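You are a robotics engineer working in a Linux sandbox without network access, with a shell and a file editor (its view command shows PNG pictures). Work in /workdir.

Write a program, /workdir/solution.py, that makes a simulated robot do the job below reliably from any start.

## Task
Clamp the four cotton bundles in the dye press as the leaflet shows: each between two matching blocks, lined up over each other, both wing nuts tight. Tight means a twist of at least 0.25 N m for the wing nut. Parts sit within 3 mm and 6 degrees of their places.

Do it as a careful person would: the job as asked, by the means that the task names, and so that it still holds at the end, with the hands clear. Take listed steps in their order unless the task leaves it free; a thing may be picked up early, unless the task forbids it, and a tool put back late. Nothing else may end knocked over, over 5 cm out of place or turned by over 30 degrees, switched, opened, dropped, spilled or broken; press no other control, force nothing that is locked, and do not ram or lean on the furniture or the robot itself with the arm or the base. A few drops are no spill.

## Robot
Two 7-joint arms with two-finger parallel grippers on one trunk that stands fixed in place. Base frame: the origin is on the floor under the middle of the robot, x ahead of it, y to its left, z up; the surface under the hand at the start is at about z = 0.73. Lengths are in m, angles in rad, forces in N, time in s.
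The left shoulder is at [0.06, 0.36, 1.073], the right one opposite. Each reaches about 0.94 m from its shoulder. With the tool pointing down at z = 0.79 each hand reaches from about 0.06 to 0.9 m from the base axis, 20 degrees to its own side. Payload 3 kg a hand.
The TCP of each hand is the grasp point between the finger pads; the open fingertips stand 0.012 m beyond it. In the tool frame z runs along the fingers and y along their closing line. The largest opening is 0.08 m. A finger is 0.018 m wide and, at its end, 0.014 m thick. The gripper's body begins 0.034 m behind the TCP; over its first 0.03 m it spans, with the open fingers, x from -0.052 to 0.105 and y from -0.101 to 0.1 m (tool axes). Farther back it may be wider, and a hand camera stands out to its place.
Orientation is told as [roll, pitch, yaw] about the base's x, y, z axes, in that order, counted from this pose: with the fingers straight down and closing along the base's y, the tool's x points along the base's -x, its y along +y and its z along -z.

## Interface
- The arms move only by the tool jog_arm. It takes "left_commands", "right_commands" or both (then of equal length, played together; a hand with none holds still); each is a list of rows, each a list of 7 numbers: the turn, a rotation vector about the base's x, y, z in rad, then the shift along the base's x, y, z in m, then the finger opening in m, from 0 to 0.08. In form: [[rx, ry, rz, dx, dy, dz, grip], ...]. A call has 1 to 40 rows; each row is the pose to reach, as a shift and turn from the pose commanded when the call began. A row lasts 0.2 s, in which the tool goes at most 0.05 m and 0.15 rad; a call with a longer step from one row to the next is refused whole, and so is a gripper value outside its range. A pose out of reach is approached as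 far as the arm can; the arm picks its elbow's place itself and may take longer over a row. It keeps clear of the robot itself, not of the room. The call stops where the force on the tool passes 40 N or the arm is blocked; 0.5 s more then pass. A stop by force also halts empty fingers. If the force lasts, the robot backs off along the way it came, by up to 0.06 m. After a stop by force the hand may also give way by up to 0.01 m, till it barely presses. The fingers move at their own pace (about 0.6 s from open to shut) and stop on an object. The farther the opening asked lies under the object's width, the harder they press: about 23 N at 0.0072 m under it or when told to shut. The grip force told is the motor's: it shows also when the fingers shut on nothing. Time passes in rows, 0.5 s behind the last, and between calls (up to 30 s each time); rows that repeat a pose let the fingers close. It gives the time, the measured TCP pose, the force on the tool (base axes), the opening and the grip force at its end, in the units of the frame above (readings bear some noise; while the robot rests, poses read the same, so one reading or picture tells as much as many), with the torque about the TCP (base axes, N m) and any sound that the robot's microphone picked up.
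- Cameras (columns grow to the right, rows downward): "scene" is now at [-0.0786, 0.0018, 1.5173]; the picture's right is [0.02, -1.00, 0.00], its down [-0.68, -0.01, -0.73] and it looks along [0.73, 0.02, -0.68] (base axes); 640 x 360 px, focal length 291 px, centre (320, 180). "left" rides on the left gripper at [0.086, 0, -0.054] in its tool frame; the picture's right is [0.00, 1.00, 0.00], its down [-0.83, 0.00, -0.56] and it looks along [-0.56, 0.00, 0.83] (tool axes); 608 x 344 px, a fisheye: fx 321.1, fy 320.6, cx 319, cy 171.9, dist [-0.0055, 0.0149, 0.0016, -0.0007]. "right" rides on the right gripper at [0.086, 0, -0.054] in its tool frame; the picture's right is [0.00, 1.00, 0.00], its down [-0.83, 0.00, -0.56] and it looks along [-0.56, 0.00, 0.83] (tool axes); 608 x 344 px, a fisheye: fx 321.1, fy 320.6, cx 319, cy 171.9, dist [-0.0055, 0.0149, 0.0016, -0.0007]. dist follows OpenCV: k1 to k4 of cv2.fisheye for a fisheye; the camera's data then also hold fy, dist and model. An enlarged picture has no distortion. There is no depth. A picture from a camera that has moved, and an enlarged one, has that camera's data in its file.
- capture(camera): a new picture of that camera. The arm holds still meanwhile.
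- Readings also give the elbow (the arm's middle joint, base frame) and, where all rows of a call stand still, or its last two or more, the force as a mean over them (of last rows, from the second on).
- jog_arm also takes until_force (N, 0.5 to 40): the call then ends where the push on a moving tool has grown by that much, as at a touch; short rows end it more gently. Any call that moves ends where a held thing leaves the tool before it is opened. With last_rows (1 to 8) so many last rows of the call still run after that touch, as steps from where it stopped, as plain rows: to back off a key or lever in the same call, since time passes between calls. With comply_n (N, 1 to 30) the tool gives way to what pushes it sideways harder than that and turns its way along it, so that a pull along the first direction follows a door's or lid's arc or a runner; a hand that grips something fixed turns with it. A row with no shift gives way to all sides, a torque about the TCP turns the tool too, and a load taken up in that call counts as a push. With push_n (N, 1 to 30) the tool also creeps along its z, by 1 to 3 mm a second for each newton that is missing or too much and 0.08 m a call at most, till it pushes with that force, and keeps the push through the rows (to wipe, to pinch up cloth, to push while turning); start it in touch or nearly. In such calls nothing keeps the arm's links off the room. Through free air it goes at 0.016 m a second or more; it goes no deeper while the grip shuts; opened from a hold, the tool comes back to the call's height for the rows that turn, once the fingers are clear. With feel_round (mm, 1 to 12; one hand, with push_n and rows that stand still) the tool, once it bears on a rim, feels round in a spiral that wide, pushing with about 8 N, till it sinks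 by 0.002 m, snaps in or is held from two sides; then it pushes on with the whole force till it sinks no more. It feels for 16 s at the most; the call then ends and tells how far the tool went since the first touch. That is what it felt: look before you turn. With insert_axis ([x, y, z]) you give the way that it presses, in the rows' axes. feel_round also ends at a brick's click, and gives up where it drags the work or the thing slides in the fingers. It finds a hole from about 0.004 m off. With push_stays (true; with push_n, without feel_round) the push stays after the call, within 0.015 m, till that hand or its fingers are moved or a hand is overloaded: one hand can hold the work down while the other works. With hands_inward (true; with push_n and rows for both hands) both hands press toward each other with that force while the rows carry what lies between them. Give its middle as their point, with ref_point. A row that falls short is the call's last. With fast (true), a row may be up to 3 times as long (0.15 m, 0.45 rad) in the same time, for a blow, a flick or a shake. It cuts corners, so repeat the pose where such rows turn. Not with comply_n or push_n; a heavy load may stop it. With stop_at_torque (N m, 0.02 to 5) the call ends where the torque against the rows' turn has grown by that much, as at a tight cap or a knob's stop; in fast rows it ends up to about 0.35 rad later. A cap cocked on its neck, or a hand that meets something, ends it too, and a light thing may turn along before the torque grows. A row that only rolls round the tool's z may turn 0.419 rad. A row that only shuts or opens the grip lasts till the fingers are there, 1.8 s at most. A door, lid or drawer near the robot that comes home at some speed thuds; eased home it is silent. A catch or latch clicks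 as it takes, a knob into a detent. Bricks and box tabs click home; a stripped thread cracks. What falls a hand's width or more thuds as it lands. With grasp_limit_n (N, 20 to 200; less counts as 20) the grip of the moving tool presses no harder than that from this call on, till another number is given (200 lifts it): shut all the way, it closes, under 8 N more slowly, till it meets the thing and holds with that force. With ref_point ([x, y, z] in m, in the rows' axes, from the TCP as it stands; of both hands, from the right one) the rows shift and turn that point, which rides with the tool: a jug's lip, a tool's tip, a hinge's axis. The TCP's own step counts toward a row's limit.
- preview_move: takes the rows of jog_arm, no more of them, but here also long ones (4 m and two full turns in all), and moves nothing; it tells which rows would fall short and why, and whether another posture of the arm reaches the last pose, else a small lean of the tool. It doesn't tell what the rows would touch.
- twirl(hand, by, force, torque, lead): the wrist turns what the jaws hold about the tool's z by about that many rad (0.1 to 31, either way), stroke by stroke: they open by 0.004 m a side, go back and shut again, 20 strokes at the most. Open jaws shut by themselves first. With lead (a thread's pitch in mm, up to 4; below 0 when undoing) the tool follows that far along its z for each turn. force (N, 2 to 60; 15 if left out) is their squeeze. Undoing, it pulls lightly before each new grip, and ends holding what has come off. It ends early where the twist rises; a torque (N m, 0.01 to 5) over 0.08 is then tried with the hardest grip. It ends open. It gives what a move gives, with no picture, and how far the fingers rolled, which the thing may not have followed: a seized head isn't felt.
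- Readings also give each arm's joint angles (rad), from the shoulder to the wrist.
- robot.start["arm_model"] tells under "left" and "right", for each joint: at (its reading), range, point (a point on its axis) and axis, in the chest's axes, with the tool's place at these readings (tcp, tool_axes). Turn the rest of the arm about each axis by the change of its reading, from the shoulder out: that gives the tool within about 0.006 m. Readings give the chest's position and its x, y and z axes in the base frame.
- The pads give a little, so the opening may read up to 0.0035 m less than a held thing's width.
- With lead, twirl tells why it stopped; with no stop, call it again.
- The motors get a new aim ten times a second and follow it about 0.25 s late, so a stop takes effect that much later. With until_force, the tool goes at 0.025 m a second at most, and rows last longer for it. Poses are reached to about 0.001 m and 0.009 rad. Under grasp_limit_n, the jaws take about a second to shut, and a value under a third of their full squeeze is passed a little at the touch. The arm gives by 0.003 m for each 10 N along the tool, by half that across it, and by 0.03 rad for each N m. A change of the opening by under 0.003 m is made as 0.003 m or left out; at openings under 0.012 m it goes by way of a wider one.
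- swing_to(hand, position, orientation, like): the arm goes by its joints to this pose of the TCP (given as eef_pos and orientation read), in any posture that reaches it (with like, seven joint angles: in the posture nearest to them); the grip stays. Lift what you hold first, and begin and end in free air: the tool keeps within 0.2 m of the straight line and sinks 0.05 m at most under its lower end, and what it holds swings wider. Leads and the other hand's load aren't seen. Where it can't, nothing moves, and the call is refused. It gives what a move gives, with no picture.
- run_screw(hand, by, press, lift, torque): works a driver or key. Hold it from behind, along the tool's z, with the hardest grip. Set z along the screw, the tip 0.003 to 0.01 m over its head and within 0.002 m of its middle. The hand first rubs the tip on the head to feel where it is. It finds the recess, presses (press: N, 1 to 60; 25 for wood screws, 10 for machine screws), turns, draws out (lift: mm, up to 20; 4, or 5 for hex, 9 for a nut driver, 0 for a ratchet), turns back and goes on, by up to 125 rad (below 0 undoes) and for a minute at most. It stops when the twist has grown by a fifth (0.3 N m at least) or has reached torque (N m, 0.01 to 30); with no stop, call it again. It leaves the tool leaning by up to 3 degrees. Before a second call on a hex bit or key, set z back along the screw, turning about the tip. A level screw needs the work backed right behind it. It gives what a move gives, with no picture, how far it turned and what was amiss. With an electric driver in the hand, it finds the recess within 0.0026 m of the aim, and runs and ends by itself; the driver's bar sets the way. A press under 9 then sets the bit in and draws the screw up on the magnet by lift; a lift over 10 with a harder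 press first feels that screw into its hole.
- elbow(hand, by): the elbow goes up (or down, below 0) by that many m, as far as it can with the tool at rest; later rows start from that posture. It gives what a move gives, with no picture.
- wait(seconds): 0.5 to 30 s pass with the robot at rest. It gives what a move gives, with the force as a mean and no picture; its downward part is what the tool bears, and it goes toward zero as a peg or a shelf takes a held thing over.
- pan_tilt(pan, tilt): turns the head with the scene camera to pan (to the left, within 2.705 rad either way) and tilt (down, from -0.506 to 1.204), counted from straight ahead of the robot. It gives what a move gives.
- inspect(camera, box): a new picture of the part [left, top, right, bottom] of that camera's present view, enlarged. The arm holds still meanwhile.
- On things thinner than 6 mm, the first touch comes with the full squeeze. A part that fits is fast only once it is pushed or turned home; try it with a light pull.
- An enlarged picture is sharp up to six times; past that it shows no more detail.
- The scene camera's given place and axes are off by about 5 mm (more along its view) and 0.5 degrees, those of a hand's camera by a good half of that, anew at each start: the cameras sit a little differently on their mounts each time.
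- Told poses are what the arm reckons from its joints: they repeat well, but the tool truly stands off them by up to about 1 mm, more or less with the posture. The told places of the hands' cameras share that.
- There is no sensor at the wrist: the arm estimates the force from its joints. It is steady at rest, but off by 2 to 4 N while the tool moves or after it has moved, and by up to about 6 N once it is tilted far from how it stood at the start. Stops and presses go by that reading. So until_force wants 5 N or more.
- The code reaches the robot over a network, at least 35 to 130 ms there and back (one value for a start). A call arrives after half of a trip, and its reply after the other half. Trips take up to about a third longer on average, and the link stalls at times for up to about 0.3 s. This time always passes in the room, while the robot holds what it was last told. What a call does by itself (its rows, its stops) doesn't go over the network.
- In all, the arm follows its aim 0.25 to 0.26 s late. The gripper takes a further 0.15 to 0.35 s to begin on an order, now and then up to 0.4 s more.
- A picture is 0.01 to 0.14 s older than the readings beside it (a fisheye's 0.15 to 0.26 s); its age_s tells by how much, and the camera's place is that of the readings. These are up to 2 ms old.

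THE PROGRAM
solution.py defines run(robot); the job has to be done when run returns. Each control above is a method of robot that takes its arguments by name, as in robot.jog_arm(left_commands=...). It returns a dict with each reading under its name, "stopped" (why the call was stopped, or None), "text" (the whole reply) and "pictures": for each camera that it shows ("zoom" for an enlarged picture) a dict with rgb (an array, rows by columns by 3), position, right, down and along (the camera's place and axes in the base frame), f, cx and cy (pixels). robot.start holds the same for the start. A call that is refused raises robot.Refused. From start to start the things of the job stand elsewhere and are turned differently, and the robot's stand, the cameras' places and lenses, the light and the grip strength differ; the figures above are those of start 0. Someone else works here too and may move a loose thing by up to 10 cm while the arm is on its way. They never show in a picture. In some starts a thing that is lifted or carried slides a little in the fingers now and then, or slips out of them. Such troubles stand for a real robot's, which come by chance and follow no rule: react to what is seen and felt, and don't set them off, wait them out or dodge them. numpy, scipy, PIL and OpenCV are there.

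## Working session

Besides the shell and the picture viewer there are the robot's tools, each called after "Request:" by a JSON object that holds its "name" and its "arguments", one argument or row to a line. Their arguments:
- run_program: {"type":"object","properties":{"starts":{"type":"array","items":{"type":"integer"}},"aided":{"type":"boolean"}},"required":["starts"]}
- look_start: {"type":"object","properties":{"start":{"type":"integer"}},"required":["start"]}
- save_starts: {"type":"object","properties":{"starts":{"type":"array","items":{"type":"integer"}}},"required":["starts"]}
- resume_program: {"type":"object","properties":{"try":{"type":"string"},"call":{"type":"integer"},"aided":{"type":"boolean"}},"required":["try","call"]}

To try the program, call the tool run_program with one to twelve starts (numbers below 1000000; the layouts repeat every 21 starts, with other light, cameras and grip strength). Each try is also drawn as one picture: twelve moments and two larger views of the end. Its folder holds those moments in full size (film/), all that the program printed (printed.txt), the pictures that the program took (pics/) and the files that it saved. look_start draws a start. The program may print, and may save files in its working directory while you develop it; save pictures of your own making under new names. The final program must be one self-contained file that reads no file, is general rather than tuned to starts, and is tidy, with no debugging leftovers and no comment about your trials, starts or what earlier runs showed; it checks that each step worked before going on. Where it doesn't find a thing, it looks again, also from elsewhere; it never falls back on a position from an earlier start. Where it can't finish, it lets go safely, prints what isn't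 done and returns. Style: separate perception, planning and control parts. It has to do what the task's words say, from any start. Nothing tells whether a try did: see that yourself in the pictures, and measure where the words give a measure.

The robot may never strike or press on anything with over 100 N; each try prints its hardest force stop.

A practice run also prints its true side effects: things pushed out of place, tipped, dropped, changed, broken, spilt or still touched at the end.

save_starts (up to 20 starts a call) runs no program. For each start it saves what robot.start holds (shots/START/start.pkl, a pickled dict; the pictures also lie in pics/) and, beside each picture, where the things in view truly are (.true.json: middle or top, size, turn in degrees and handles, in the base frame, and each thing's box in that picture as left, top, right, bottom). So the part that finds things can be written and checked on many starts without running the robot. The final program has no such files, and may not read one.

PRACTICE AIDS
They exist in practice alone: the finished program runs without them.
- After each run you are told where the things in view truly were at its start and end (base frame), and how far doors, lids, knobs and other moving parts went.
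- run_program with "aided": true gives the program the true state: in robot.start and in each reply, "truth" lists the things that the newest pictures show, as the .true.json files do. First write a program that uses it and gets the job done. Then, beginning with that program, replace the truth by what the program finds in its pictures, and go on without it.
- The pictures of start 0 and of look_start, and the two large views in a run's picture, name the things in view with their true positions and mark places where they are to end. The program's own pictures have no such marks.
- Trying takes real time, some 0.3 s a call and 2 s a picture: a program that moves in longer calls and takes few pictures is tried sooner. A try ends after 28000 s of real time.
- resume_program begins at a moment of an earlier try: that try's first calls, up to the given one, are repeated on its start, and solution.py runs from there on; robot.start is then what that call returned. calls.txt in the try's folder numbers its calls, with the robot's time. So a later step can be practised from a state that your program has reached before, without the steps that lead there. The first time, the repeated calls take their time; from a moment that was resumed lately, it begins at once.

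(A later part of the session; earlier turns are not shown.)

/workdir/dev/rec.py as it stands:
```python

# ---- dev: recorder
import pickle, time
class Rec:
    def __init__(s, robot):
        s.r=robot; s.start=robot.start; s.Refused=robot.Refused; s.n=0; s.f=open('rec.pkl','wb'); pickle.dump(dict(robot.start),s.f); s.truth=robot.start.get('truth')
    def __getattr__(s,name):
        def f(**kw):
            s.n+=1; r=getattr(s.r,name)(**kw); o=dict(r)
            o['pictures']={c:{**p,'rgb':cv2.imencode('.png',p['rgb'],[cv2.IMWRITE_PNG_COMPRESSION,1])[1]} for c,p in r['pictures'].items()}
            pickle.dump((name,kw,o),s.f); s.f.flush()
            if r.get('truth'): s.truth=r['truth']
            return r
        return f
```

Request:
{"name": "run_program", "arguments": {
  "starts": [4],
  "aided": true
}}

```text
start 4: the program crashed; ended at 30 s after 22 calls; force stops 0; side effects: none; picture: runs/008_start4/film.png
truly, at the start (base frame, m): press base middle [0.83, -0.04, 0.817], turned -90.0 degrees; middle board middle [0.888, 0.26, 0.745], turned -90.0 degrees; clamp bar middle [0.891, -0.34, 0.746], turned -90.0 degrees; triangle block middle [0.702, 0.209, 0.746], turned -90.0 degrees; triangle block middle [0.792, 0.129, 0.746], turned -120.0 degrees; cotton bundle middle [0.696, -0.281, 0.748], turned -96.0 degrees; hexagon block middle [0.788, 0.365, 0.746], turned -65.0 degrees; hexagon block middle [0.698, 0.287, 0.746], turned -95.0 degrees; cotton bundle middle [0.696, -0.381, 0.748], turned -92.0 degrees; round block middle [0.788, 0.209, 0.746], turned -40.0 degrees; round block middle [0.699, 0.131, 0.746], turned -70.0 degrees; cotton bundle middle [0.791, -0.28, 0.748], turned -88.0 degrees; square block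 middle [0.698, 0.365, 0.746], turned -15.0 degrees; square block middle [0.788, 0.287, 0.746], turned -45.0 degrees; cotton bundle middle [0.791, -0.38, 0.748], turned -84.0 degrees; thick washer middle [0.698, 0.011, 0.743], turned 71.0 degrees
truly, at the end (base frame, m): press base middle [0.83, -0.04, 0.817], turned -90.0 degrees; middle board middle [0.888, 0.26, 0.745], turned -90.0 degrees; clamp bar middle [0.891, -0.34, 0.746], turned -90.0 degrees; triangle block middle [0.702, 0.209, 0.746], turned -90.0 degrees; triangle block middle [0.792, 0.129, 0.746], turned -120.0 degrees; cotton bundle middle [0.696, -0.281, 0.748], turned -96.0 degrees; hexagon block middle [0.788, 0.365, 0.746], turned -65.0 degrees; hexagon block middle [0.698, 0.287, 0.746], turned -95.0 degrees; cotton bundle middle [0.696, -0.381, 0.748], turned -92.0 degrees; round block middle [0.788, 0.209, 0.746], turned -40.0 degrees; round block middle [0.699, 0.131, 0.746], turned -70.0 degrees; cotton bundle middle [0.791, -0.28, 0.748], turned -88.0 degrees; square block middle [0.698, 0.365, 0.746], turned -15.0 degrees; square block middle [0.788, 0.287, 0.746], turned -45.0 degrees; cotton bundle middle [0.791, -0.38, 0.748], turned -84.0 degrees; thick washer middle [0.698, 0.011, 0.743], turned 71.0 degrees
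left 0.9760147601476015
left 0.9743589743589743
right 0.9688644688644689
right 0.9577464788732394
Traceback (most recent call last):
  File "solution.py", line 1054, in run
    t=time.process_time(); job=Job(Rec(robot) if not hasattr(robot,'replay') else robot); job.get_bearings(); report(job,robot.start['truth']); print('cpu',round(time.process_time()-t))
                                                                                          ~~~~~~~~~~~~~~~~^^
  File "solution.py", line 1026, in get_bearings
    self.parts = self.eyes.survey("scene", self.mat, [(BASE.shape, self.press)])
                 ~~~~~~~~~~~~~~~~^^^^^^^^^^^^^^^^^^^^^^^^^^^^^^^^^^^^^^^^^^^^^^^
  File "solution.py", line 735, in survey
    clutter.erase(body)
    ~~~~~~~~~~~~~^^^^^^
  File "solution.py", line 629, in erase
    self.mask[cv2.dilate(self.silhouette(body), np.ones((size, size), np.uint8)) > 0] = 0
                         ~~~~~~~~~~~~~~~^^^^^^
  File "solution.py", line 619, in silhouette
    cv2.fillConvexPoly(image, cv2.convexHull(self.cells(apply(frame, corners))), 1)
                                                        ~~~~~^^^^^^^^^^^^^^^^
  File "solution.py", line 33, in apply
    return np.asarray(points) @ frame[:3, :3].T + frame[:3, 3]
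                                ~~~~~^^^^^^^^
TypeError: 'NoneType' object is not subscriptable
```

```bash
cd /workdir && cat build.sh && cat src/00_head.py src/10_parts.py
```

```text
#!/bin/bash
cd /workdir; cat src/*.py > solution.py
if [ -n "$1" ]; then cat dev/rec.py "$@" >> solution.py; fi
python3 -c "import solution"
"""Clamp four cotton bundles in the dye press, in the order of its leaflet.

The file has five parts: geometry and the models of the parts, perception (pictures to poses),
planning (poses to grips, paths and places), control (arm moves) and the job that joins them.
Poses are 4 x 4 matrices in the robot's base frame; a part's origin is the middle of its underside.
"""
from dataclasses import dataclass, field

import cv2
import numpy as np
from numpy.linalg import inv, norm
from scipy.optimize import least_squares
from scipy.spatial.transform import Rotation

# ======================================================================================
# Geometry
# ======================================================================================

EYE = np.eye(4)
UP = np.array([0.0, 0.0, 1.0])
DOWN = np.diag([-1.0, 1.0, -1.0, 1.0])  # the tool's axes with its fingers down, at yaw 0


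def pose(position=(0, 0, 0), yaw=0.0, turn=None):
    """A pose from a position and either a yaw or a rotation vector."""
    result = np.eye(4)
    result[:3, :3] = cv2.Rodrigues(np.array([0, 0, yaw] if turn is None else turn, float))[0]
    result[:3, 3] = position
    return result


def apply(frame, points):
    return np.asarray(points) @ frame[:3, :3].T + frame[:3, 3]


def moved(frame, change):
    """The pose after a shift and a turn about its own origin, both in the outer axes."""
    result = pose(turn=change[3:6]) @ frame
    result[:3, 3] = frame[:3, 3] + change[:3]
    return result


def raised(frame, height):
    return pose(UP * height) @ frame


def at_height(frame, z):
    return raised(frame, z - frame[2, 3])


def turn_of(frame):
    return Rotation.from_matrix(frame[:3, :3]).as_rotvec()


def yaw_of(frame):
    return np.arctan2(frame[1, 0] - frame[0, 1], frame[0, 0] + frame[1, 1])


def tilt_of(frame):
    return np.arccos(np.clip(frame[2, 2], -1, 1))


def levelled(frame):
    return pose(frame[:3, 3], yaw_of(frame))


def wrap(angle, period=2 * np.pi):
    return (angle + period / 2) % period - period / 2


def unit(vectors):
    return vectors / np.maximum(norm(vectors, axis=-1, keepdims=True), 1e-12)


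def heading(angle):
    return np.stack([np.cos(angle), np.sin(angle)], -1)


def rectangle(length, width):
    return np.array([[1, -1], [1, 1], [-1, 1], [-1, -1]]) * [length / 2, width / 2]


def polygon(radius, corners):
    return radius * heading(np.arange(corners) * 2 * np.pi / corners)


def cut_triangle(to_side, to_corner):
    """A triangle with its corners cut off; one cut corner points along y."""
    normals = heading(np.radians(-90 + 60 * np.arange(7)))
    offsets = np.array([to_side, to_corner] * 4)
    return np.array([np.linalg.solve(normals[i:i + 2], offsets[i:i + 2]) for i in range(6)])


def with_z(points, z):
    points = np.asarray(points, float)
    return np.concatenate([points, np.full(points.shape[:-1] + (1,), z)], -1)


def grid(*axes):
    return np.stack(np.meshgrid(*axes, indexing="ij"), -1).reshape(-1, len(axes))


def box_gap(points, half_sizes):
    """Distance of points from a box about the origin; below 0 inside it."""
    over = np.abs(points) - half_sizes
    return norm(np.maximum(over, 0), axis=-1) + np.minimum(over.max(-1), 0)


class Shape:
    """A body made of convex prisms, with sample points along the edges that a camera can see."""

    def __init__(self, step):
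        self.step = step
        self.solids, self.corners = [], []
        self.points, self.tangents = np.zeros((0, 3)), np.zeros((0, 3))
        self.faces, self.sharp = np.zeros((0, 2, 3)), np.zeros(0, bool)

    def edge(self, start, end, faces, sharp=True, frame=EYE):
        count = max(1, round(norm(end - start) / self.step))
        along = (np.arange(count)[:, None] + 0.5) / count
        turn = frame[:3, :3].T
        self.points = np.r_[self.points, apply(frame, start + along * (end - start))]
        self.tangents = np.r_[self.tangents, [unit(end - start) @ turn] * count]
        self.faces = np.r_[self.faces, [np.array(faces) @ turn] * count]
        self.sharp = np.r_[self.sharp, [sharp] * count]
        return self

    def prism(self, outline, low, high, frame=EYE, edges=True):
        under, over = with_z(outline, low), with_z(outline, high)
        sides = unit(np.cross(np.roll(under, -1, 0) - under, UP))
        for i in range(len(outline) if edges else 0):
            j = (i + 1) % len(outline)
            self.edge(under[i], under[j], (sides[i], -UP), frame=frame)
            self.edge(over[i], over[j], (sides[i], UP), frame=frame)
            self.edge(under[j], over[j], (sides[i], sides[j]), sides[i] @ sides[j] < 0.85, frame)
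        planes = np.r_[np.c_[sides, -(sides * under).sum(1)], [[0, 0, 1, -high], [0, 0, -1, low]]]
        self.solids.append(planes @ inv(frame))
        self.corners.append(apply(frame, np.r_[under, over]))
        return self

    def box(self, x, y, z):
        """A plain box between the given limits; it only hides and blocks things."""
        outline = rectangle(abs(x[1] - x[0]), abs(y[1] - y[0])) + [np.mean(x), np.mean(y)]
        return self.prism(outline, *z, edges=False)

    def rim(self, outline, z, face=UP):
        corners = with_z(outline, z)
        for start, end in zip(corners, np.roll(corners, -1, 0)):
            self.edge(start, end, (face, face))
        return self

    def gap(self, points):
        """A lower bound on how far the nearest of the points is from the body."""
        return min((points @ planes[:, :3].T + planes[:, 3]).max(1).min() for planes in self.solids)

    def hides(self, points, eye, grown):
        """Which points lie behind the body, grown by that much, as seen from the eye."""
        hidden = np.zeros(len(points), bool)
        for planes in self.solids:
            start = points @ planes[:, :3].T + planes[:, 3] - grown
            end = planes[:, :3] @ eye + planes[:, 3] - grown
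            cross = start / np.where(start == end, 1e-12, start - end)
            enter = np.where(start > 0, np.where(end > 0, 2, cross), 0).max(1)
            leave = np.where((start <= 0) & (end > 0), cross, 1).min(1)
            hidden |= enter < leave
        return hidden

    def visible(self, eye):
        """Indices of the edge samples that show from the eye."""
        facing = (self.faces @ (eye - self.points)[:, :, None])[:, :, 0] > 0
        shown = np.flatnonzero(np.where(self.sharp, facing.any(1), facing[:, 0] != facing[:, 1]))
        return shown[~self.hides(self.points[shown], eye, -0.0002)]


# ======================================================================================
# Models of the parts and of the hand
# ======================================================================================

TABLE_Z = 0.73
MAT_THICKNESS = 0.009
MAT_Z = TABLE_Z + MAT_THICKNESS
MAT_SIZE = np.array([0.36, 0.90])

BASE_SIZE = np.array([0.26, 0.09])
BASE_TOP = 0.026
ROD_X, ROD_TOP = 0.108, 0.157
POCKET_X, POCKET_DEPTH, POCKET_PLAY = 0.042, 0.005, 0.0008
THREAD_PITCH = 0.00125
HUB_HEIGHT, HUB_RADIUS = 0.011, 0.0085
WING = np.array([[0.007, 0.0019], [0.0158, 0.0051], [0.0208, 0.019], [0.015, 0.0218], [0.0075, 0.0109]])
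WING_TIP = WING[2]
ON_SIDE = pose(turn=(np.pi / 2, 0, 0))
NUT_LYING = pose((0, HUB_HEIGHT, 0.0078)) @ ON_SIDE  # a nut on its side, its hub toward y

HANDS = ("left", "right")
SIDE = {"left": 1, "right": -1}
FINGER_TIP = 0.012
MAX_OPENING = 0.08
CAMERA_AT = np.array([0.086, 0.0, -0.054])


@dataclass(eq=False)
class Grip:
    tool: np.ndarray  # the tool's pose in the part's frame
    width: float


@dataclass(eq=False)
class Kind:
    name: str
    shape: Shape
    outline: np.ndarray
    height: float
    folds: int  # in how many turns about its axis it looks the same
    grips: list

    @property
    def radius(self):
        return norm(self.outline, axis=1).max()

    @property
    def is_round(self):
        return self.folds > 6

    def turns(self):
        return [pose(yaw=2 * np.pi * k / self.folds) for k in range(self.folds)]


def top_grips(width, tips_at, aside=0.0, back=0.0):
    """The two grips from above across a part's y, the fingertips that far over its underside."""
    return [Grip(pose((0, aside, tips_at + FINGER_TIP), yaw) @ DOWN @ pose((-back, 0, 0)), width)
            for yaw in (0, np.pi)]


def block_kind(name, outline, folds):
    low, high = outline[:, 1].min(), outline[:, 1].max()
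    grips = top_grips(high - low, POCKET_DEPTH + 0.001, aside=(high + low) / 2)
    return Kind(name, Shape(0.002).prism(outline, 0, 0.014), outline, 0.014, folds, grips)


def board_kind(name, height, pockets):
    outline = rectangle(0.26, 0.056)
    shape = Shape(0.003).prism(outline, 0, height)
    for rim in pockets + [polygon(0.0047, 12) + [x, 0] for x in (-ROD_X, ROD_X)]:
        shape.rim(rim, height)
    return Kind(name, shape, outline, height, 1 if pockets else 2, top_grips(0.056, 0.002, back=0.010))


def base_kind():
    outline = rectangle(*BASE_SIZE)
    shape = Shape(0.003).prism(outline, 0.008, BASE_TOP).prism(outline, 0, 0.008, edges=False)
    shape.rim(polygon(0.024 + POCKET_PLAY / np.cos(np.pi / 6), 6) + [POCKET_X, 0], BASE_TOP)
    shape.rim(cut_triangle(0.0162 + POCKET_PLAY, 0.024 + POCKET_PLAY) - [POCKET_X, 0], BASE_TOP)
    shape.step = 0.006
    for x in (-ROD_X, ROD_X):
        shape.prism(polygon(0.004, 12) + [x, 0], BASE_TOP, ROD_TOP - 0.0005)
    return Kind("press base", shape, outline, BASE_TOP, 1, [])


def washer_kind():
    outline = polygon(0.013, 40)
    shape = Shape(0.0015).prism(outline, 0, 0.008).rim(polygon(0.0045, 20), 0.008)
    return Kind("washer", shape, outline, 0.008, 24, top_grips(0.026, 0.0015)[:1])


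def nut_kind():
    bore = polygon(0.0044, 12)
    shape = Shape(0.0015).prism(polygon(HUB_RADIUS, 28), 0, HUB_HEIGHT)
    shape.rim(bore, HUB_HEIGHT).rim(bore, 0, -UP)
    for yaw in (0, np.pi):
        shape.prism(WING, -0.0017, 0.0017, pose(yaw=yaw) @ ON_SIDE)
    outline = rectangle(2 * WING_TIP[0], 2 * HUB_RADIUS)
    return Kind("wing nut", shape, outline, WING[:, 1].max(), 2, top_grips(2 * HUB_RADIUS, 0.002))


def bundle_kind():
    outline = rectangle(0.0555, 0.0555)
    return Kind("cotton bundle", Shape(0.002).prism(outline, 0.001, 0.0175), outline, 0.018, 4,
                top_grips(0.0555, 0.004))


TRIANGLE = block_kind("triangle block", cut_triangle(0.0162, 0.024), 3)
HEXAGON = block_kind("hexagon block", polygon(0.024, 6), 6)
SQUARE = block_kind("square block", rectangle(0.038, 0.038), 4)
ROUND = block_kind("round block", polygon(0.021, 48), 24)
BLOCKS = (TRIANGLE, HEXAGON, SQUARE, ROUND)
BOARD = board_kind("middle board", 0.012, [rectangle(*[0.038 + 2 * POCKET_PLAY] * 2) + [POCKET_X, 0],
                                           polygon(0.021 + POCKET_PLAY, 40) - [POCKET_X, 0]])
BAR = board_kind("clamp bar", 0.014, [])
BASE, BUNDLE, WASHER, NUT = base_kind(), bundle_kind(), washer_kind(), nut_kind()
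MAT = Shape(0.01).prism(rectangle(*MAT_SIZE), -MAT_THICKNESS, 0, edges=False).rim(rectangle(*MAT_SIZE), 0)
ROD_TIP = Shape(0.001).prism(polygon(0.0039, 24), -0.02, -0.001, edges=True)


@dataclass(eq=False)
class Part:
    kind: Kind
    pose: np.ndarray

    @property
    def body(self):
        return self.kind.shape, self.pose

    @property
    def middle(self):
        return apply(self.pose, UP * self.kind.height / 2)


def leaflet():
    """The parts in the leaflet's order, each with its place in the frame of the press base."""
    steps, z = [], BASE_TOP
    for blocks, cover in (((TRIANGLE, HEXAGON), BOARD), ((ROUND, SQUARE), BAR)):
        z -= POCKET_DEPTH
        for pair in (blocks, (BUNDLE, BUNDLE), blocks):
            steps += [Part(kind, pose((x, 0, z))) for kind, x in zip(pair, (-POCKET_X, POCKET_X))]
            z += pair[0].height
        steps.append(Part(cover, pose((0, 0, z))))
        z += cover.height
    for kind in (WASHER, NUT):
        steps += [Part(kind, pose((x, 0, z))) for x in (-ROD_X, ROD_X)]
        z += kind.height
    return steps


def finger_boxes(opening):
    """Limits along the tool's x, y and z of boxes that enclose the fingers."""
    sections = (((-0.009, 0.009), (0, 0.0148), (-0.006, FINGER_TIP)),
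                ((-0.010, 0.010), (0.007, 0.021), (-0.016, -0.006)),
                ((-0.011, 0.011), (0.007, 0.027), (-0.036, -0.016)))
    return [(x, side * (opening / 2 + np.array(y)), z) for side in (-1, 1) for x, y, z in sections]


HAND_BOXES = (((-0.023, 0.023), (-0.102, 0.102), (-0.064, -0.034)),   # palm
              ((-0.033, 0.033), (-0.104, 0.104), (-0.105, -0.064)),   # gripper body
              ((-0.054, -0.023), (-0.040, 0.040), (-0.105, -0.034)),  # bracket
              ((0.068, 0.105), (-0.020, 0.020), (-0.100, -0.034)),    # camera
              ((0.020, 0.080), (-0.012, 0.012), (-0.110, -0.062)),    # camera arm
              ((-0.048, 0.090), (-0.050, 0.050), (-0.200, -0.105)))   # wrist


def hand_shape(opening):
    """The hand as its own camera sees it: it hides things, and the pads show clear edges."""
    shape = Shape(0.001)
    for limits in finger_boxes(opening) + [HAND_BOXES[0]]:
        shape.box(*limits)
    front = [[0.00875, 0.003, 0.0102], [0.00875, 0.0095, 0.0102], [0.00875, 0.0095, -0.00545],
             [0.00875, 0.003, -0.00545]]
    top = [[0.00875, 0.0081, -0.0058], [-0.0076, 0.0079, -0.006], [-0.0076, 0.003, -0.006]]
    for side in (-1, 1):
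        for line in (front, top):
            corners = (np.array(line) + [0, opening / 2, 0]) * [1, side, 1]
            for start, end in zip(corners, corners[1:]):
                shape.edge(start, end, [unit(CAMERA_AT)] * 2)
    return shape
```

```bash
cd /workdir && cat src/20_perception.py
```

```text
# ======================================================================================
# Perception
# ======================================================================================

def camera_pose(picture):
    axes = np.stack([picture["right"], picture["down"], picture["along"]], 1)
    return pose(picture["position"], turn=Rotation.from_matrix(axes).as_rotvec())


def sample(image, pixels):
    return cv2.remap(image, pixels.astype(np.float32), None, cv2.INTER_LINEAR,
                     borderMode=cv2.BORDER_REPLICATE)


class View:
    """A picture without distortion, its camera's pose and the bodies that stand before the lens."""

    def __init__(self, picture, correction=EYE, hiders=()):
        self.rgb = cv2.GaussianBlur(picture["rgb"].astype(np.float32), (0, 0), 0.8)
        self.size = np.array(self.rgb.shape[1::-1])
        self.focal = picture["f"]
        self.centre = np.array([picture["cx"], picture["cy"]]) - 0.5
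        self.pose = camera_pose(picture) @ correction
        self.eye = self.pose[:3, 3]
        self.hiders = list(hiders)
        self._edge_maps = {}

    def project(self, points):
        local = (points - self.eye) @ self.pose[:3, :3]
        return self.centre + self.focal * local[..., :2] / np.maximum(local[..., 2:], 1e-3)

    def shows(self, points):
        pixels = self.project(points)
        return ((pixels > 3) & (pixels < self.size - 4)).all(-1)

    def along_rays(self, points, z):
        """Where the lines of sight through the points meet the level z."""
        rays = points - self.eye
        return self.eye + rays * (z - self.eye[2]) / np.minimum(rays[..., 2:], -1e-3)

    def on_level(self, pixels, z):
        return self.along_rays(apply(self.pose, with_z((pixels - self.centre) / self.focal, 1)), z)

    def pixel_size(self, points):
        return max(np.median((points - self.eye) @ self.pose[:3, 2]), 0.02) / self.focal

    def outline(self, shape, frame, hiders):
        """The edge samples of a body that show here: their indices, pixels and normals."""
        shown = shape.visible(apply(inv(frame), self.eye))
        points = apply(frame, shape.points[shown])
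        clear = self.shows(points)
        for other, place in self.hiders + list(hiders):
            back = inv(place)
            clear[clear] = ~other.hides(apply(back, points[clear]), apply(back, self.eye), 0.001)
        shown, points = shown[clear], points[clear]
        pixels = self.project(points)
        along = unit(self.project(points + 1e-4 * shape.tangents[shown] @ frame[:3, :3].T) - pixels)
        return shown, pixels, along[:, ::-1] * [-1, 1]

    def edge_maps(self, shrink):
        """How clearly the shrunk picture has an edge at each pixel, for eight directions."""
        if shrink not in self._edge_maps:
            small = cv2.resize(self.rgb, None, fx=1 / shrink, fy=1 / shrink, interpolation=cv2.INTER_AREA)
            across, down = (cv2.Sobel(small, -1, *order, scale=1 / 8) for order in ((1, 0), (0, 1)))
            light = cv2.blur(small.mean(2), (3, 3)) + 25
            slopes = np.array([norm(c * across + s * down, axis=2) / light
                               for c, s in heading(np.arange(8) * np.pi / 8).astype(np.float32)])
            slopes = np.maximum(slopes - np.roll(slopes, 4, 0), 0)
            self._edge_maps[shrink] = np.array([cv2.GaussianBlur(s / (s + 0.08), (0, 0), 0.7) for s in slopes])
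        return self._edge_maps[shrink]

    def nearest_edges(self, pixels, normals, reach):
        """For each pixel the way along its normal to the likeliest edge; nan where there is none."""
        ways = np.arange(-np.ceil(reach) - 1.5, np.ceil(reach) + 1.6, 0.5)
        lines = pixels[:, None] + ways[:, None] * normals[:, None]
        sideways = (normals[:, ::-1] * [1, -1])[:, None]
        colours = sum(sample(self.rgb, lines + k * sideways) for k in (-2, -1, 0, 1, 2)) / 5
        slope = norm(colours[:, 4:] - colours[:, :-4], axis=2) / 2
        before, here, after = slope[:, :-2], slope[:, 1:-1], slope[:, 2:]
        contrast = here / (colours[:, 3:-3].mean(2) + 25)
        merit = (contrast / (contrast + 0.08) * np.exp(-1.4 * (ways[3:-3] / reach) ** 2)
                 * ((here > before) & (here >= after) & (contrast > 0.025)))
        best = np.arange(len(pixels)), merit.argmax(1)
        fine = 0.25 * (before - after)[best] / np.minimum((before - 2 * here + after)[best], -1e-9)
        return np.where(merit[best] > 0, ways[3:-3][best[1]] + fine, np.nan)


@dataclass
class Fit:
    """A body's pose, how many of its edge samples could show and how many lie on edges."""
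    pose: np.ndarray
    shown: int
    met: int

    @property
    def support(self):
        return self.met / max(self.shown, 25)

    @property
    def evidence(self):
        return self.met - 0.55 * self.shown


def adjust(scene, spread, reaches):
    """Find the numbers for which the edges of a scene lie best on the edges in its pictures.

    scene(numbers) lists (view, shape, pose, hiders); spread tells how far from 0 each number may
    be expected. Edges are sought within each of the reaches in turn. Gives the numbers and the fits.
    """
    spread = np.maximum(spread, 1e-7)
    numbers = np.zeros(len(spread))
    for reach in reaches:
        matches = []
        for view, shape, frame, hiders in scene(numbers):
            shown, pixels, normals = view.outline(shape, frame, hiders)
            points, ways, size = shape.points[shown], np.zeros(0), 1.0
            if len(shown):
                size = view.pixel_size(apply(frame, points))
                ways = view.nearest_edges(pixels, normals, max(2.5, reach / size))
            found = ~np.isnan(ways)
            targets = pixels[found] + ways[found, None] * normals[found]
            matches.append((points[found], targets, normals[found] / max(0.6, 0.0002 / size), len(shown)))

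        def misses(values):
            return [((view.project(apply(frame, points)) - targets) * normals).sum(1)
                    for (view, _, frame, _), (points, targets, normals, _) in zip(scene(values), matches)]

        miss = np.concatenate(misses(numbers))
        slopes = np.stack([np.concatenate(misses(numbers + 1e-6 * axis)) - miss
                           for axis in np.eye(len(numbers))], 1) / 1e-6
        shares = np.concatenate([np.full(len(m[0]), min(1, 80 / max(m[3], 1))) for m in matches])
        change = np.zeros(len(numbers))
        for slack in np.geomspace(max(1.0, reach / 0.0004), 1, 6):
            weights = shares / (1 + ((miss + slopes @ change) / slack) ** 2)
            change = -np.linalg.solve(slopes.T @ (weights[:, None] * slopes) + np.diag(spread ** -2.0),
                                      slopes.T @ (weights * miss) + numbers / spread ** 2)
        numbers = numbers + change
    return numbers, [Fit(sight[2], match[3], int((np.abs(miss) < 2).sum()))
                     for sight, match, miss in zip(scene(numbers), matches, misses(numbers))]


def search(view, shape, guesses, span, hiders=(), axes=EYE[:2, :3]):
    """Slide each guessed pose over the span along two axes; gives them best first."""
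    size = view.pixel_size(guesses[0][:3, 3])
    shrink = max(1, round(span / 8 / size))
    maps = view.edge_maps(shrink)
    count = min(10, int(np.ceil(span / size / shrink)))
    shifts = grid(*[np.linspace(-span, span, 2 * count + 1)] * 2) @ axes
    ranked = []
    for guess in guesses:
        shown, _, normals = view.outline(shape, guess, hiders)
        if len(shown) < 12:
            continue
        some = slice(None, None, 1 + len(shown) // 220)
        directions = np.round(np.arctan2(normals[some, 1], normals[some, 0]) * 8 / np.pi).astype(int) % 8
        pixels = view.project(apply(guess, shape.points[shown[some]]) + shifts[:, None])
        cells = np.clip((pixels + 0.5) / shrink, 0, np.array(maps.shape[:0:-1]) - 1).astype(int)
        scores = maps[directions, cells[..., 1], cells[..., 0]].mean(1)
        ranked.append((scores.max(), pose(shifts[scores.argmax()]) @ guess))
    return [frame for _, frame in sorted(ranked, key=lambda entry: -entry[0])]


RESTING = (0.005, 0.005, 0.0003, 0.003, 0.003, 0.2)
UNSURE = (0.005, 0.005, 0.003, 0.1, 0.1, 0.2)


def locate(view, shape, guesses, span, spread=RESTING, hiders=(), axes=EYE[:2, :3], tries=2):
    """The best fit of a body near one of the guessed poses."""
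    fits = [Fit(guesses[0], 100, 0)]
    for start in search(view, shape, guesses, span, hiders, axes)[:tries]:
        reaches = (max(0.0015, span / 5), 0.0015, 0.001, 0.0006)
        fits += adjust(lambda x: [(view, shape, moved(start, x), hiders)], spread, reaches)[1]
    return max(fits, key=lambda fit: fit.support)


def swivelled(frame, angles):
    return [moved(frame, (0, 0, 0, 0, 0, angle)) for angle in angles]


def tints(rgb):
    """Log ratios of red and blue to green, which shade leaves much as they are, and log green."""
    logs = np.log(rgb + 6)
    return np.stack([logs[..., 0] - logs[..., 1], logs[..., 2] - logs[..., 1], logs[..., 1]], -1)


def find_mat(view):
    """The pose of the green mat, its x pointing away from the robot; None if it isn't in view."""
    tint = tints(view.rgb)
    green = ((tint[..., 0] < -0.25) & (tint[..., 1] < 0.2)).astype(np.uint8)
    green = cv2.morphologyEx(green, cv2.MORPH_OPEN, np.ones((2, 2), np.uint8))
    count, labels, stats, _ = cv2.connectedComponentsWithStats(green, connectivity=4)
    if count < 2:
        return None
    pixels = np.argwhere(labels == 1 + stats[1:, cv2.CC_STAT_AREA].argmax())[:, ::-1]
    middle, sides, angle = cv2.minAreaRect(view.on_level(pixels, MAT_Z)[:, :2].astype(np.float32))
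    if np.abs(np.sort(sides) / MAT_SIZE - 1).max() > 0.25:
        return None
    return pose((*middle, MAT_Z), wrap(np.radians(angle + 90 * (sides[0] > sides[1])), np.pi))


def resting_poses(kind, spot, mat):
    """The ways in which a part may lie about that spot: on the mat, beside it or across its edge."""
    local = apply(inv(mat), (*spot, MAT_Z))[:2]
    over = np.abs(local) - MAT_SIZE / 2
    outward = mat[:3, over.argmax()] * np.sign(local[over.argmax()])
    reach = min(kind.radius, 0.03)
    ways = []
    if over.max() < 0.008:
        ways.append(pose((*spot, MAT_Z)))
    if over.max() > reach - 0.012:
        ways.append(pose((*spot, TABLE_Z)))
    if -0.014 < over.max() < reach + 0.006:
        for past in (0.15 * reach, 0.6 * reach):
            tilt = np.arcsin(MAT_THICKNESS / (reach + past))
            ways.append(pose((*spot, MAT_Z - past * np.sin(tilt)), turn=tilt * np.cross(UP, outward)))
    return ways


@dataclass
class Blob:
    middle: np.ndarray
    radius: float  # of the largest disc that it holds
    length: float  # of its core
    axis: float


class Clutter:
    """A map, on and around the mat, of what a view shows to be neither mat nor table."""

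    CELL = 0.001
    LEVEL = MAT_Z + 0.006
    LOW, HIGH = -MAT_SIZE / 2 - [0, 0.12], MAT_SIZE / 2 + [0.04, 0.12]

    def __init__(self, view, mat):
        self.view, self.mat = view, mat
        axes = [np.arange(low, high, self.CELL) for low, high in zip(self.LOW, self.HIGH)]
        local = grid(*axes).reshape(len(axes[0]), -1, 2)
        points = apply(mat, with_z(local, 0))
        tint = tints(sample(view.rgb, view.project(points)))
        outside, shown = box_gap(local, MAT_SIZE / 2), view.shows(points)
        on_mat, on_table = shown & (outside < -0.003), shown & (outside > 0.012)
        green = np.median(tint[on_mat], axis=0)
        self.mask = (on_mat & (tint[..., 0] > green[0] + 0.27)).astype(np.uint8)
        if on_table.any():
            change = tint - np.median(tint[on_table], axis=0)
            self.mask |= on_table & ((norm(change[..., :2], axis=-1) > 0.12) | (change[..., 2] < -0.9))
        self.mask = cv2.morphologyEx(self.mask, cv2.MORPH_CLOSE, np.ones((3, 3), np.uint8))
        _, labels, stats, _ = cv2.connectedComponentsWithStats(1 - self.mask, connectivity=4)
        self.mask[(stats[:, cv2.CC_STAT_AREA] * self.CELL ** 2 < 0.002)[labels]] = 1
        self.whole, self.shade = self.mask.copy(), tint[..., 2] - green[2]
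        self.judged = on_mat | on_table
        for body in view.hiders:
            self.erase(body, 0.012)

    def cells(self, points):
        local = apply(inv(self.mat), self.view.along_rays(points, MAT_Z))[..., :2]
        return np.clip((local - self.LOW) / self.CELL, -9999, 9999)[..., ::-1].round().astype(np.int32)

    def silhouette(self, body):
        shape, frame = body
        image = np.zeros_like(self.mask)
        for corners in shape.corners:
            cv2.fillConvexPoly(image, cv2.convexHull(self.cells(apply(frame, corners))), 1)
        return image

    def filled(self, body):
        """The share of a body's silhouette that the map bears out."""
        inside = (self.silhouette(body) > 0) & self.judged
        return self.whole[inside].mean() if inside.any() else 0.0

    def erase(self, body, margin=0.004):
        size = 2 * round(margin / self.CELL) + 1
        self.mask[cv2.dilate(self.silhouette(body), np.ones((size, size), np.uint8)) > 0] = 0

    def blobs(self):
        """What is left on the map, thickest first; the caller erases what it makes out."""
        for _ in range(60):
            depth = cv2.distanceTransform(np.pad(self.mask, 1), cv2.DIST_L2, 5)[1:-1, 1:-1]
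            peak = np.unravel_index(depth.argmax(), depth.shape)
            radius = float(depth[peak])
            if radius * self.CELL < 0.0025:
                return
            labels = cv2.connectedComponents((depth > 0.72 * radius).astype(np.uint8))[1]
            core = labels == labels[peak]
            points = apply(self.mat, with_z(np.argwhere(core) * self.CELL + self.LOW, 0))
            middle = points.mean(0)
            axis = np.linalg.svd((points - middle).T @ (points - middle))[0][:, 0]
            yield Blob(middle, radius * self.CELL, np.ptp(points @ axis), np.arctan2(axis[1], axis[0]))
            if self.mask[peak]:
                self.mask[cv2.distanceTransform((~core).astype(np.uint8), cv2.DIST_L2, 5) < radius] = 0


def likely_kinds(blob):
    if blob.length > 0.13:
        return (BASE,) if blob.radius > 0.042 else (BOARD, BAR) if blob.radius > 0.022 else ()
    sizes = (((BUNDLE,), 0.023, 0.05), (BLOCKS, 0.014, 0.034), ((WASHER,), 0.003, 0.02), ((NUT,), 0, 0.016))
    return [kind for kinds, least, most in sizes if least < blob.radius < most for kind in kinds]


def fit_blob(view, blob, kind, mat, hiders):
    """The best fit of that kind of part to a blob."""
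    spot = view.along_rays(blob.middle, MAT_Z + kind.height / 2)[:2]
    if kind.radius > 0.1:
        yaws = blob.axis + np.add.outer((0, np.pi)[:3 - kind.folds], (-0.04, -0.02, 0, 0.02, 0.04)).ravel()
    else:
        yaws = [0] if kind.is_round else np.arange(0, 2 * np.pi / kind.folds - 0.01, np.pi / 18)
    attitudes = [[pose(yaw=yaw) for yaw in yaws]]
    if kind is NUT:
        attitudes.append([pose(yaw=yaw) @ NUT_LYING for yaw in np.arange(36) * np.pi / 18])
    fits = []
    for rest in resting_poses(kind, spot, mat):
        spread = UNSURE if tilt_of(rest) > 0.01 else RESTING
        fits += [locate(view, kind.shape, [rest @ turn for turn in turns], 0.014, spread, hiders)
                 for turns in attitudes]
    return max(fits, key=lambda fit: fit.support - 0.08 * (0.1 < tilt_of(fit.pose) < 1.2))


def is_found(kind, fit):
    return fit.support > (0.5 if kind is NUT else 0.6)


class Eyes:
    """The three cameras, with what has been learnt about how they sit on their mounts."""

    def __init__(self, link):
        self.link = link
        self.lenses = dict(link.robot.start["pictures"])
        self.mounts = {hand: inv(link.tool(hand)) @ camera_pose(self.lenses[hand]) for hand in HANDS}
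        self.corrections = {camera: EYE for camera in self.lenses}

    def turn_head(self, pan, tilt):
        self.link.call("pan_tilt", pan=float(pan), tilt=float(tilt))
        self.lenses["scene"] = self.link.call("capture", camera="scene")["pictures"]["scene"]

    def box_around(self, camera, points):
        """The part of a camera's picture that holds the points."""
        lens = self.lenses[camera]
        frame = self.link.tool(camera) @ self.mounts[camera] if camera in HANDS else camera_pose(lens)
        local = apply(inv(frame @ self.corrections[camera]), points)
        off_axis = np.arctan2(norm(local[:, :2], axis=1), local[:, 2])
        spread = off_axis if "dist" in lens else np.tan(np.minimum(off_axis, 1.4))
        pixels = lens["f"] * spread[:, None] * unit(local[:, :2]) + [lens["cx"], lens["cy"]]
        size = np.array(lens["rgb"].shape[1::-1])
        half = np.maximum(np.ptp(pixels, axis=0), size / 7) / 2
        middle = np.clip((pixels.min(0) + pixels.max(0)) / 2, 20 - half, size - 20 + half)
        return [int(v) for v in np.r_[np.maximum(middle - half, 0), np.minimum(middle + half + 1, size)]]

    def look(self, camera, points):
        """An enlarged view of the points."""
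        reply = self.link.call("inspect", camera=camera, box=self.box_around(camera, np.array(points)))
        picture, hiders = reply["pictures"]["zoom"], []
        if camera in HANDS:
            hiders = [(hand_shape(self.link.width(camera)), camera_pose(picture) @ inv(self.mounts[camera]))]
        return View(picture, self.corrections[camera], hiders)

    def look_at(self, camera, *bodies, margin=0.01):
        corners = np.concatenate([apply(frame, np.concatenate(shape.corners)) for shape, frame in bodies])
        return self.look(camera, (corners[:, None] + with_z(rectangle(2, 2) * margin, 0)).reshape(-1, 3))

    def mat(self):
        """The mat's pose; the head turns to other sides if it isn't in view."""
        for head in (None, (0, 0.75), (0.5, 0.75), (-0.5, 0.75), (0, 1.1), (0, 0.4)):
            if head:
                self.turn_head(*head)
            picture = self.link.call("capture", camera="scene")["pictures"]["scene"]
            rough = find_mat(View(picture, self.corrections["scene"]))
            if rough is not None:
                view = self.look_at("scene", (MAT, rough))
                fit = locate(view, MAT, swivelled(rough, (-0.02, -0.01, 0, 0.01, 0.02)), 0.03,
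                             (0.01, 0.01, 0.005, 0.01, 0.01, 0.05))
                if fit.support > 0.6:
                    return pose(view.along_rays(fit.pose[:3, 3], MAT_Z), yaw_of(fit.pose))
        return None

    def survey(self, camera, mat, known=(), wanted=None):
        """The parts that a camera sees on and around the mat, apart from the known bodies."""
        clutter = Clutter(self.look(camera, apply(mat, with_z(rectangle(*MAT_SIZE + [0.04, 0.12]), 0))), mat)
        for body in known:
            clutter.erase(body)
        views, parts = [], []
        for blob in clutter.blobs():
            kinds = [kind for kind in likely_kinds(blob) if wanted is None or kind in wanted]
            if not kinds:
                continue
            half = (0.15, 0.07) if blob.length > 0.13 else (0.05, 0.05)
            around = apply(pose(blob.middle, blob.axis), with_z(2 * rectangle(*half), 0))
            view = next((view for view in views if view.shows(around).all()), None)
            if view is None:
                view = self.look(camera, around)
                views.append(view)
            found = []
            for kind in kinds:
                fit = fit_blob(view, blob, kind, mat, known)
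                if is_found(kind, fit) and clutter.filled((kind.shape, fit.pose)) > (0.15 if kind is NUT else 0.8):
                    found.append((fit.evidence * kind.shape.step, Part(kind, fit.pose)))
            if found:
                part = max(found, key=lambda entry: entry[0])[1]
                clutter.erase(part.body)
                if all(norm(part.middle - other.middle) > 0.015 for other in parts):
                    parts.append(part)
        return parts

    def calibrate(self, finger_views, press_views):
        """Learn how the cameras sit, from the open fingers and from the press seen by all of them.

        finger_views has a view for each hand; press_views lists (camera, view, the press's pose as
        that view shows it). Gives the press's pose, or None if the pictures don't agree.
        """
        cameras = list(self.corrections)
        fingers = {}
        for hand, view in finger_views.items():
            (shape, tool), view.hiders = view.hiders[0], []
            guesses = [pose(depth * unit(tool[:3, 3] - view.eye)) @ tool for depth in np.arange(-4, 5) * 0.0015]
            fit = locate(view, shape, guesses, 0.008, (0.004,) * 3 + (0.004,) * 3, axes=view.pose[:3, :2].T)
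            if fit.support < 0.6:
                return None
            fingers[hand] = shape, tool, fit.pose
        sights = [(hand, finger_views[hand], *fingers[hand]) for hand in fingers]
        first = at_height(levelled(press_views[0][2]), MAT_Z)
        sights += [(camera, view, BASE.shape, None, seen) for camera, view, seen in press_views]

        def scene(numbers):
            blocks = numbers.reshape(-1, 6)
            listed = []
            for (camera, view, shape, tool, _), noise in zip(sights, blocks[4:]):
                true = moved(moved(first, blocks[3]), noise) if tool is None else tool
                seeming = view.pose @ inv(view.pose @ moved(EYE, blocks[cameras.index(camera)])) @ true
                listed.append((view, shape, seeming, ()))
            return listed

        spread = np.concatenate(
            [(0.003,) * 3 + (0.005,) * 3 if camera in HANDS else (0.007,) * 3 + (0.009,) * 3 for camera in cameras]
            + [(0.02, 0.02, 0.0002, 0, 0, 0.1)] + [(0.0005,) * 3 + (0.001,) * 3] * len(sights))

        def mismatch(numbers):
            pixels = [view.project(apply(seeming, shape.points[::9])) - view.project(apply(sight[4], shape.points[::9]))
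                      for (view, shape, seeming, _), sight in zip(scene(numbers * spread), sights)]
            return np.r_[np.concatenate(pixels).ravel() / 2, numbers]

        start = least_squares(mismatch, np.zeros(len(spread)), max_nfev=8).x * spread
        numbers, fits = adjust(lambda x: scene(start + x), spread, (0.001, 0.0008, 0.0006))
        if min(fit.support for fit in fits) < 0.55:
            return None
        blocks = (start + numbers).reshape(-1, 6)
        for camera, block in zip(cameras, blocks):
            self.corrections[camera] = self.corrections[camera] @ moved(EYE, block)
        return moved(first, blocks[3])
```

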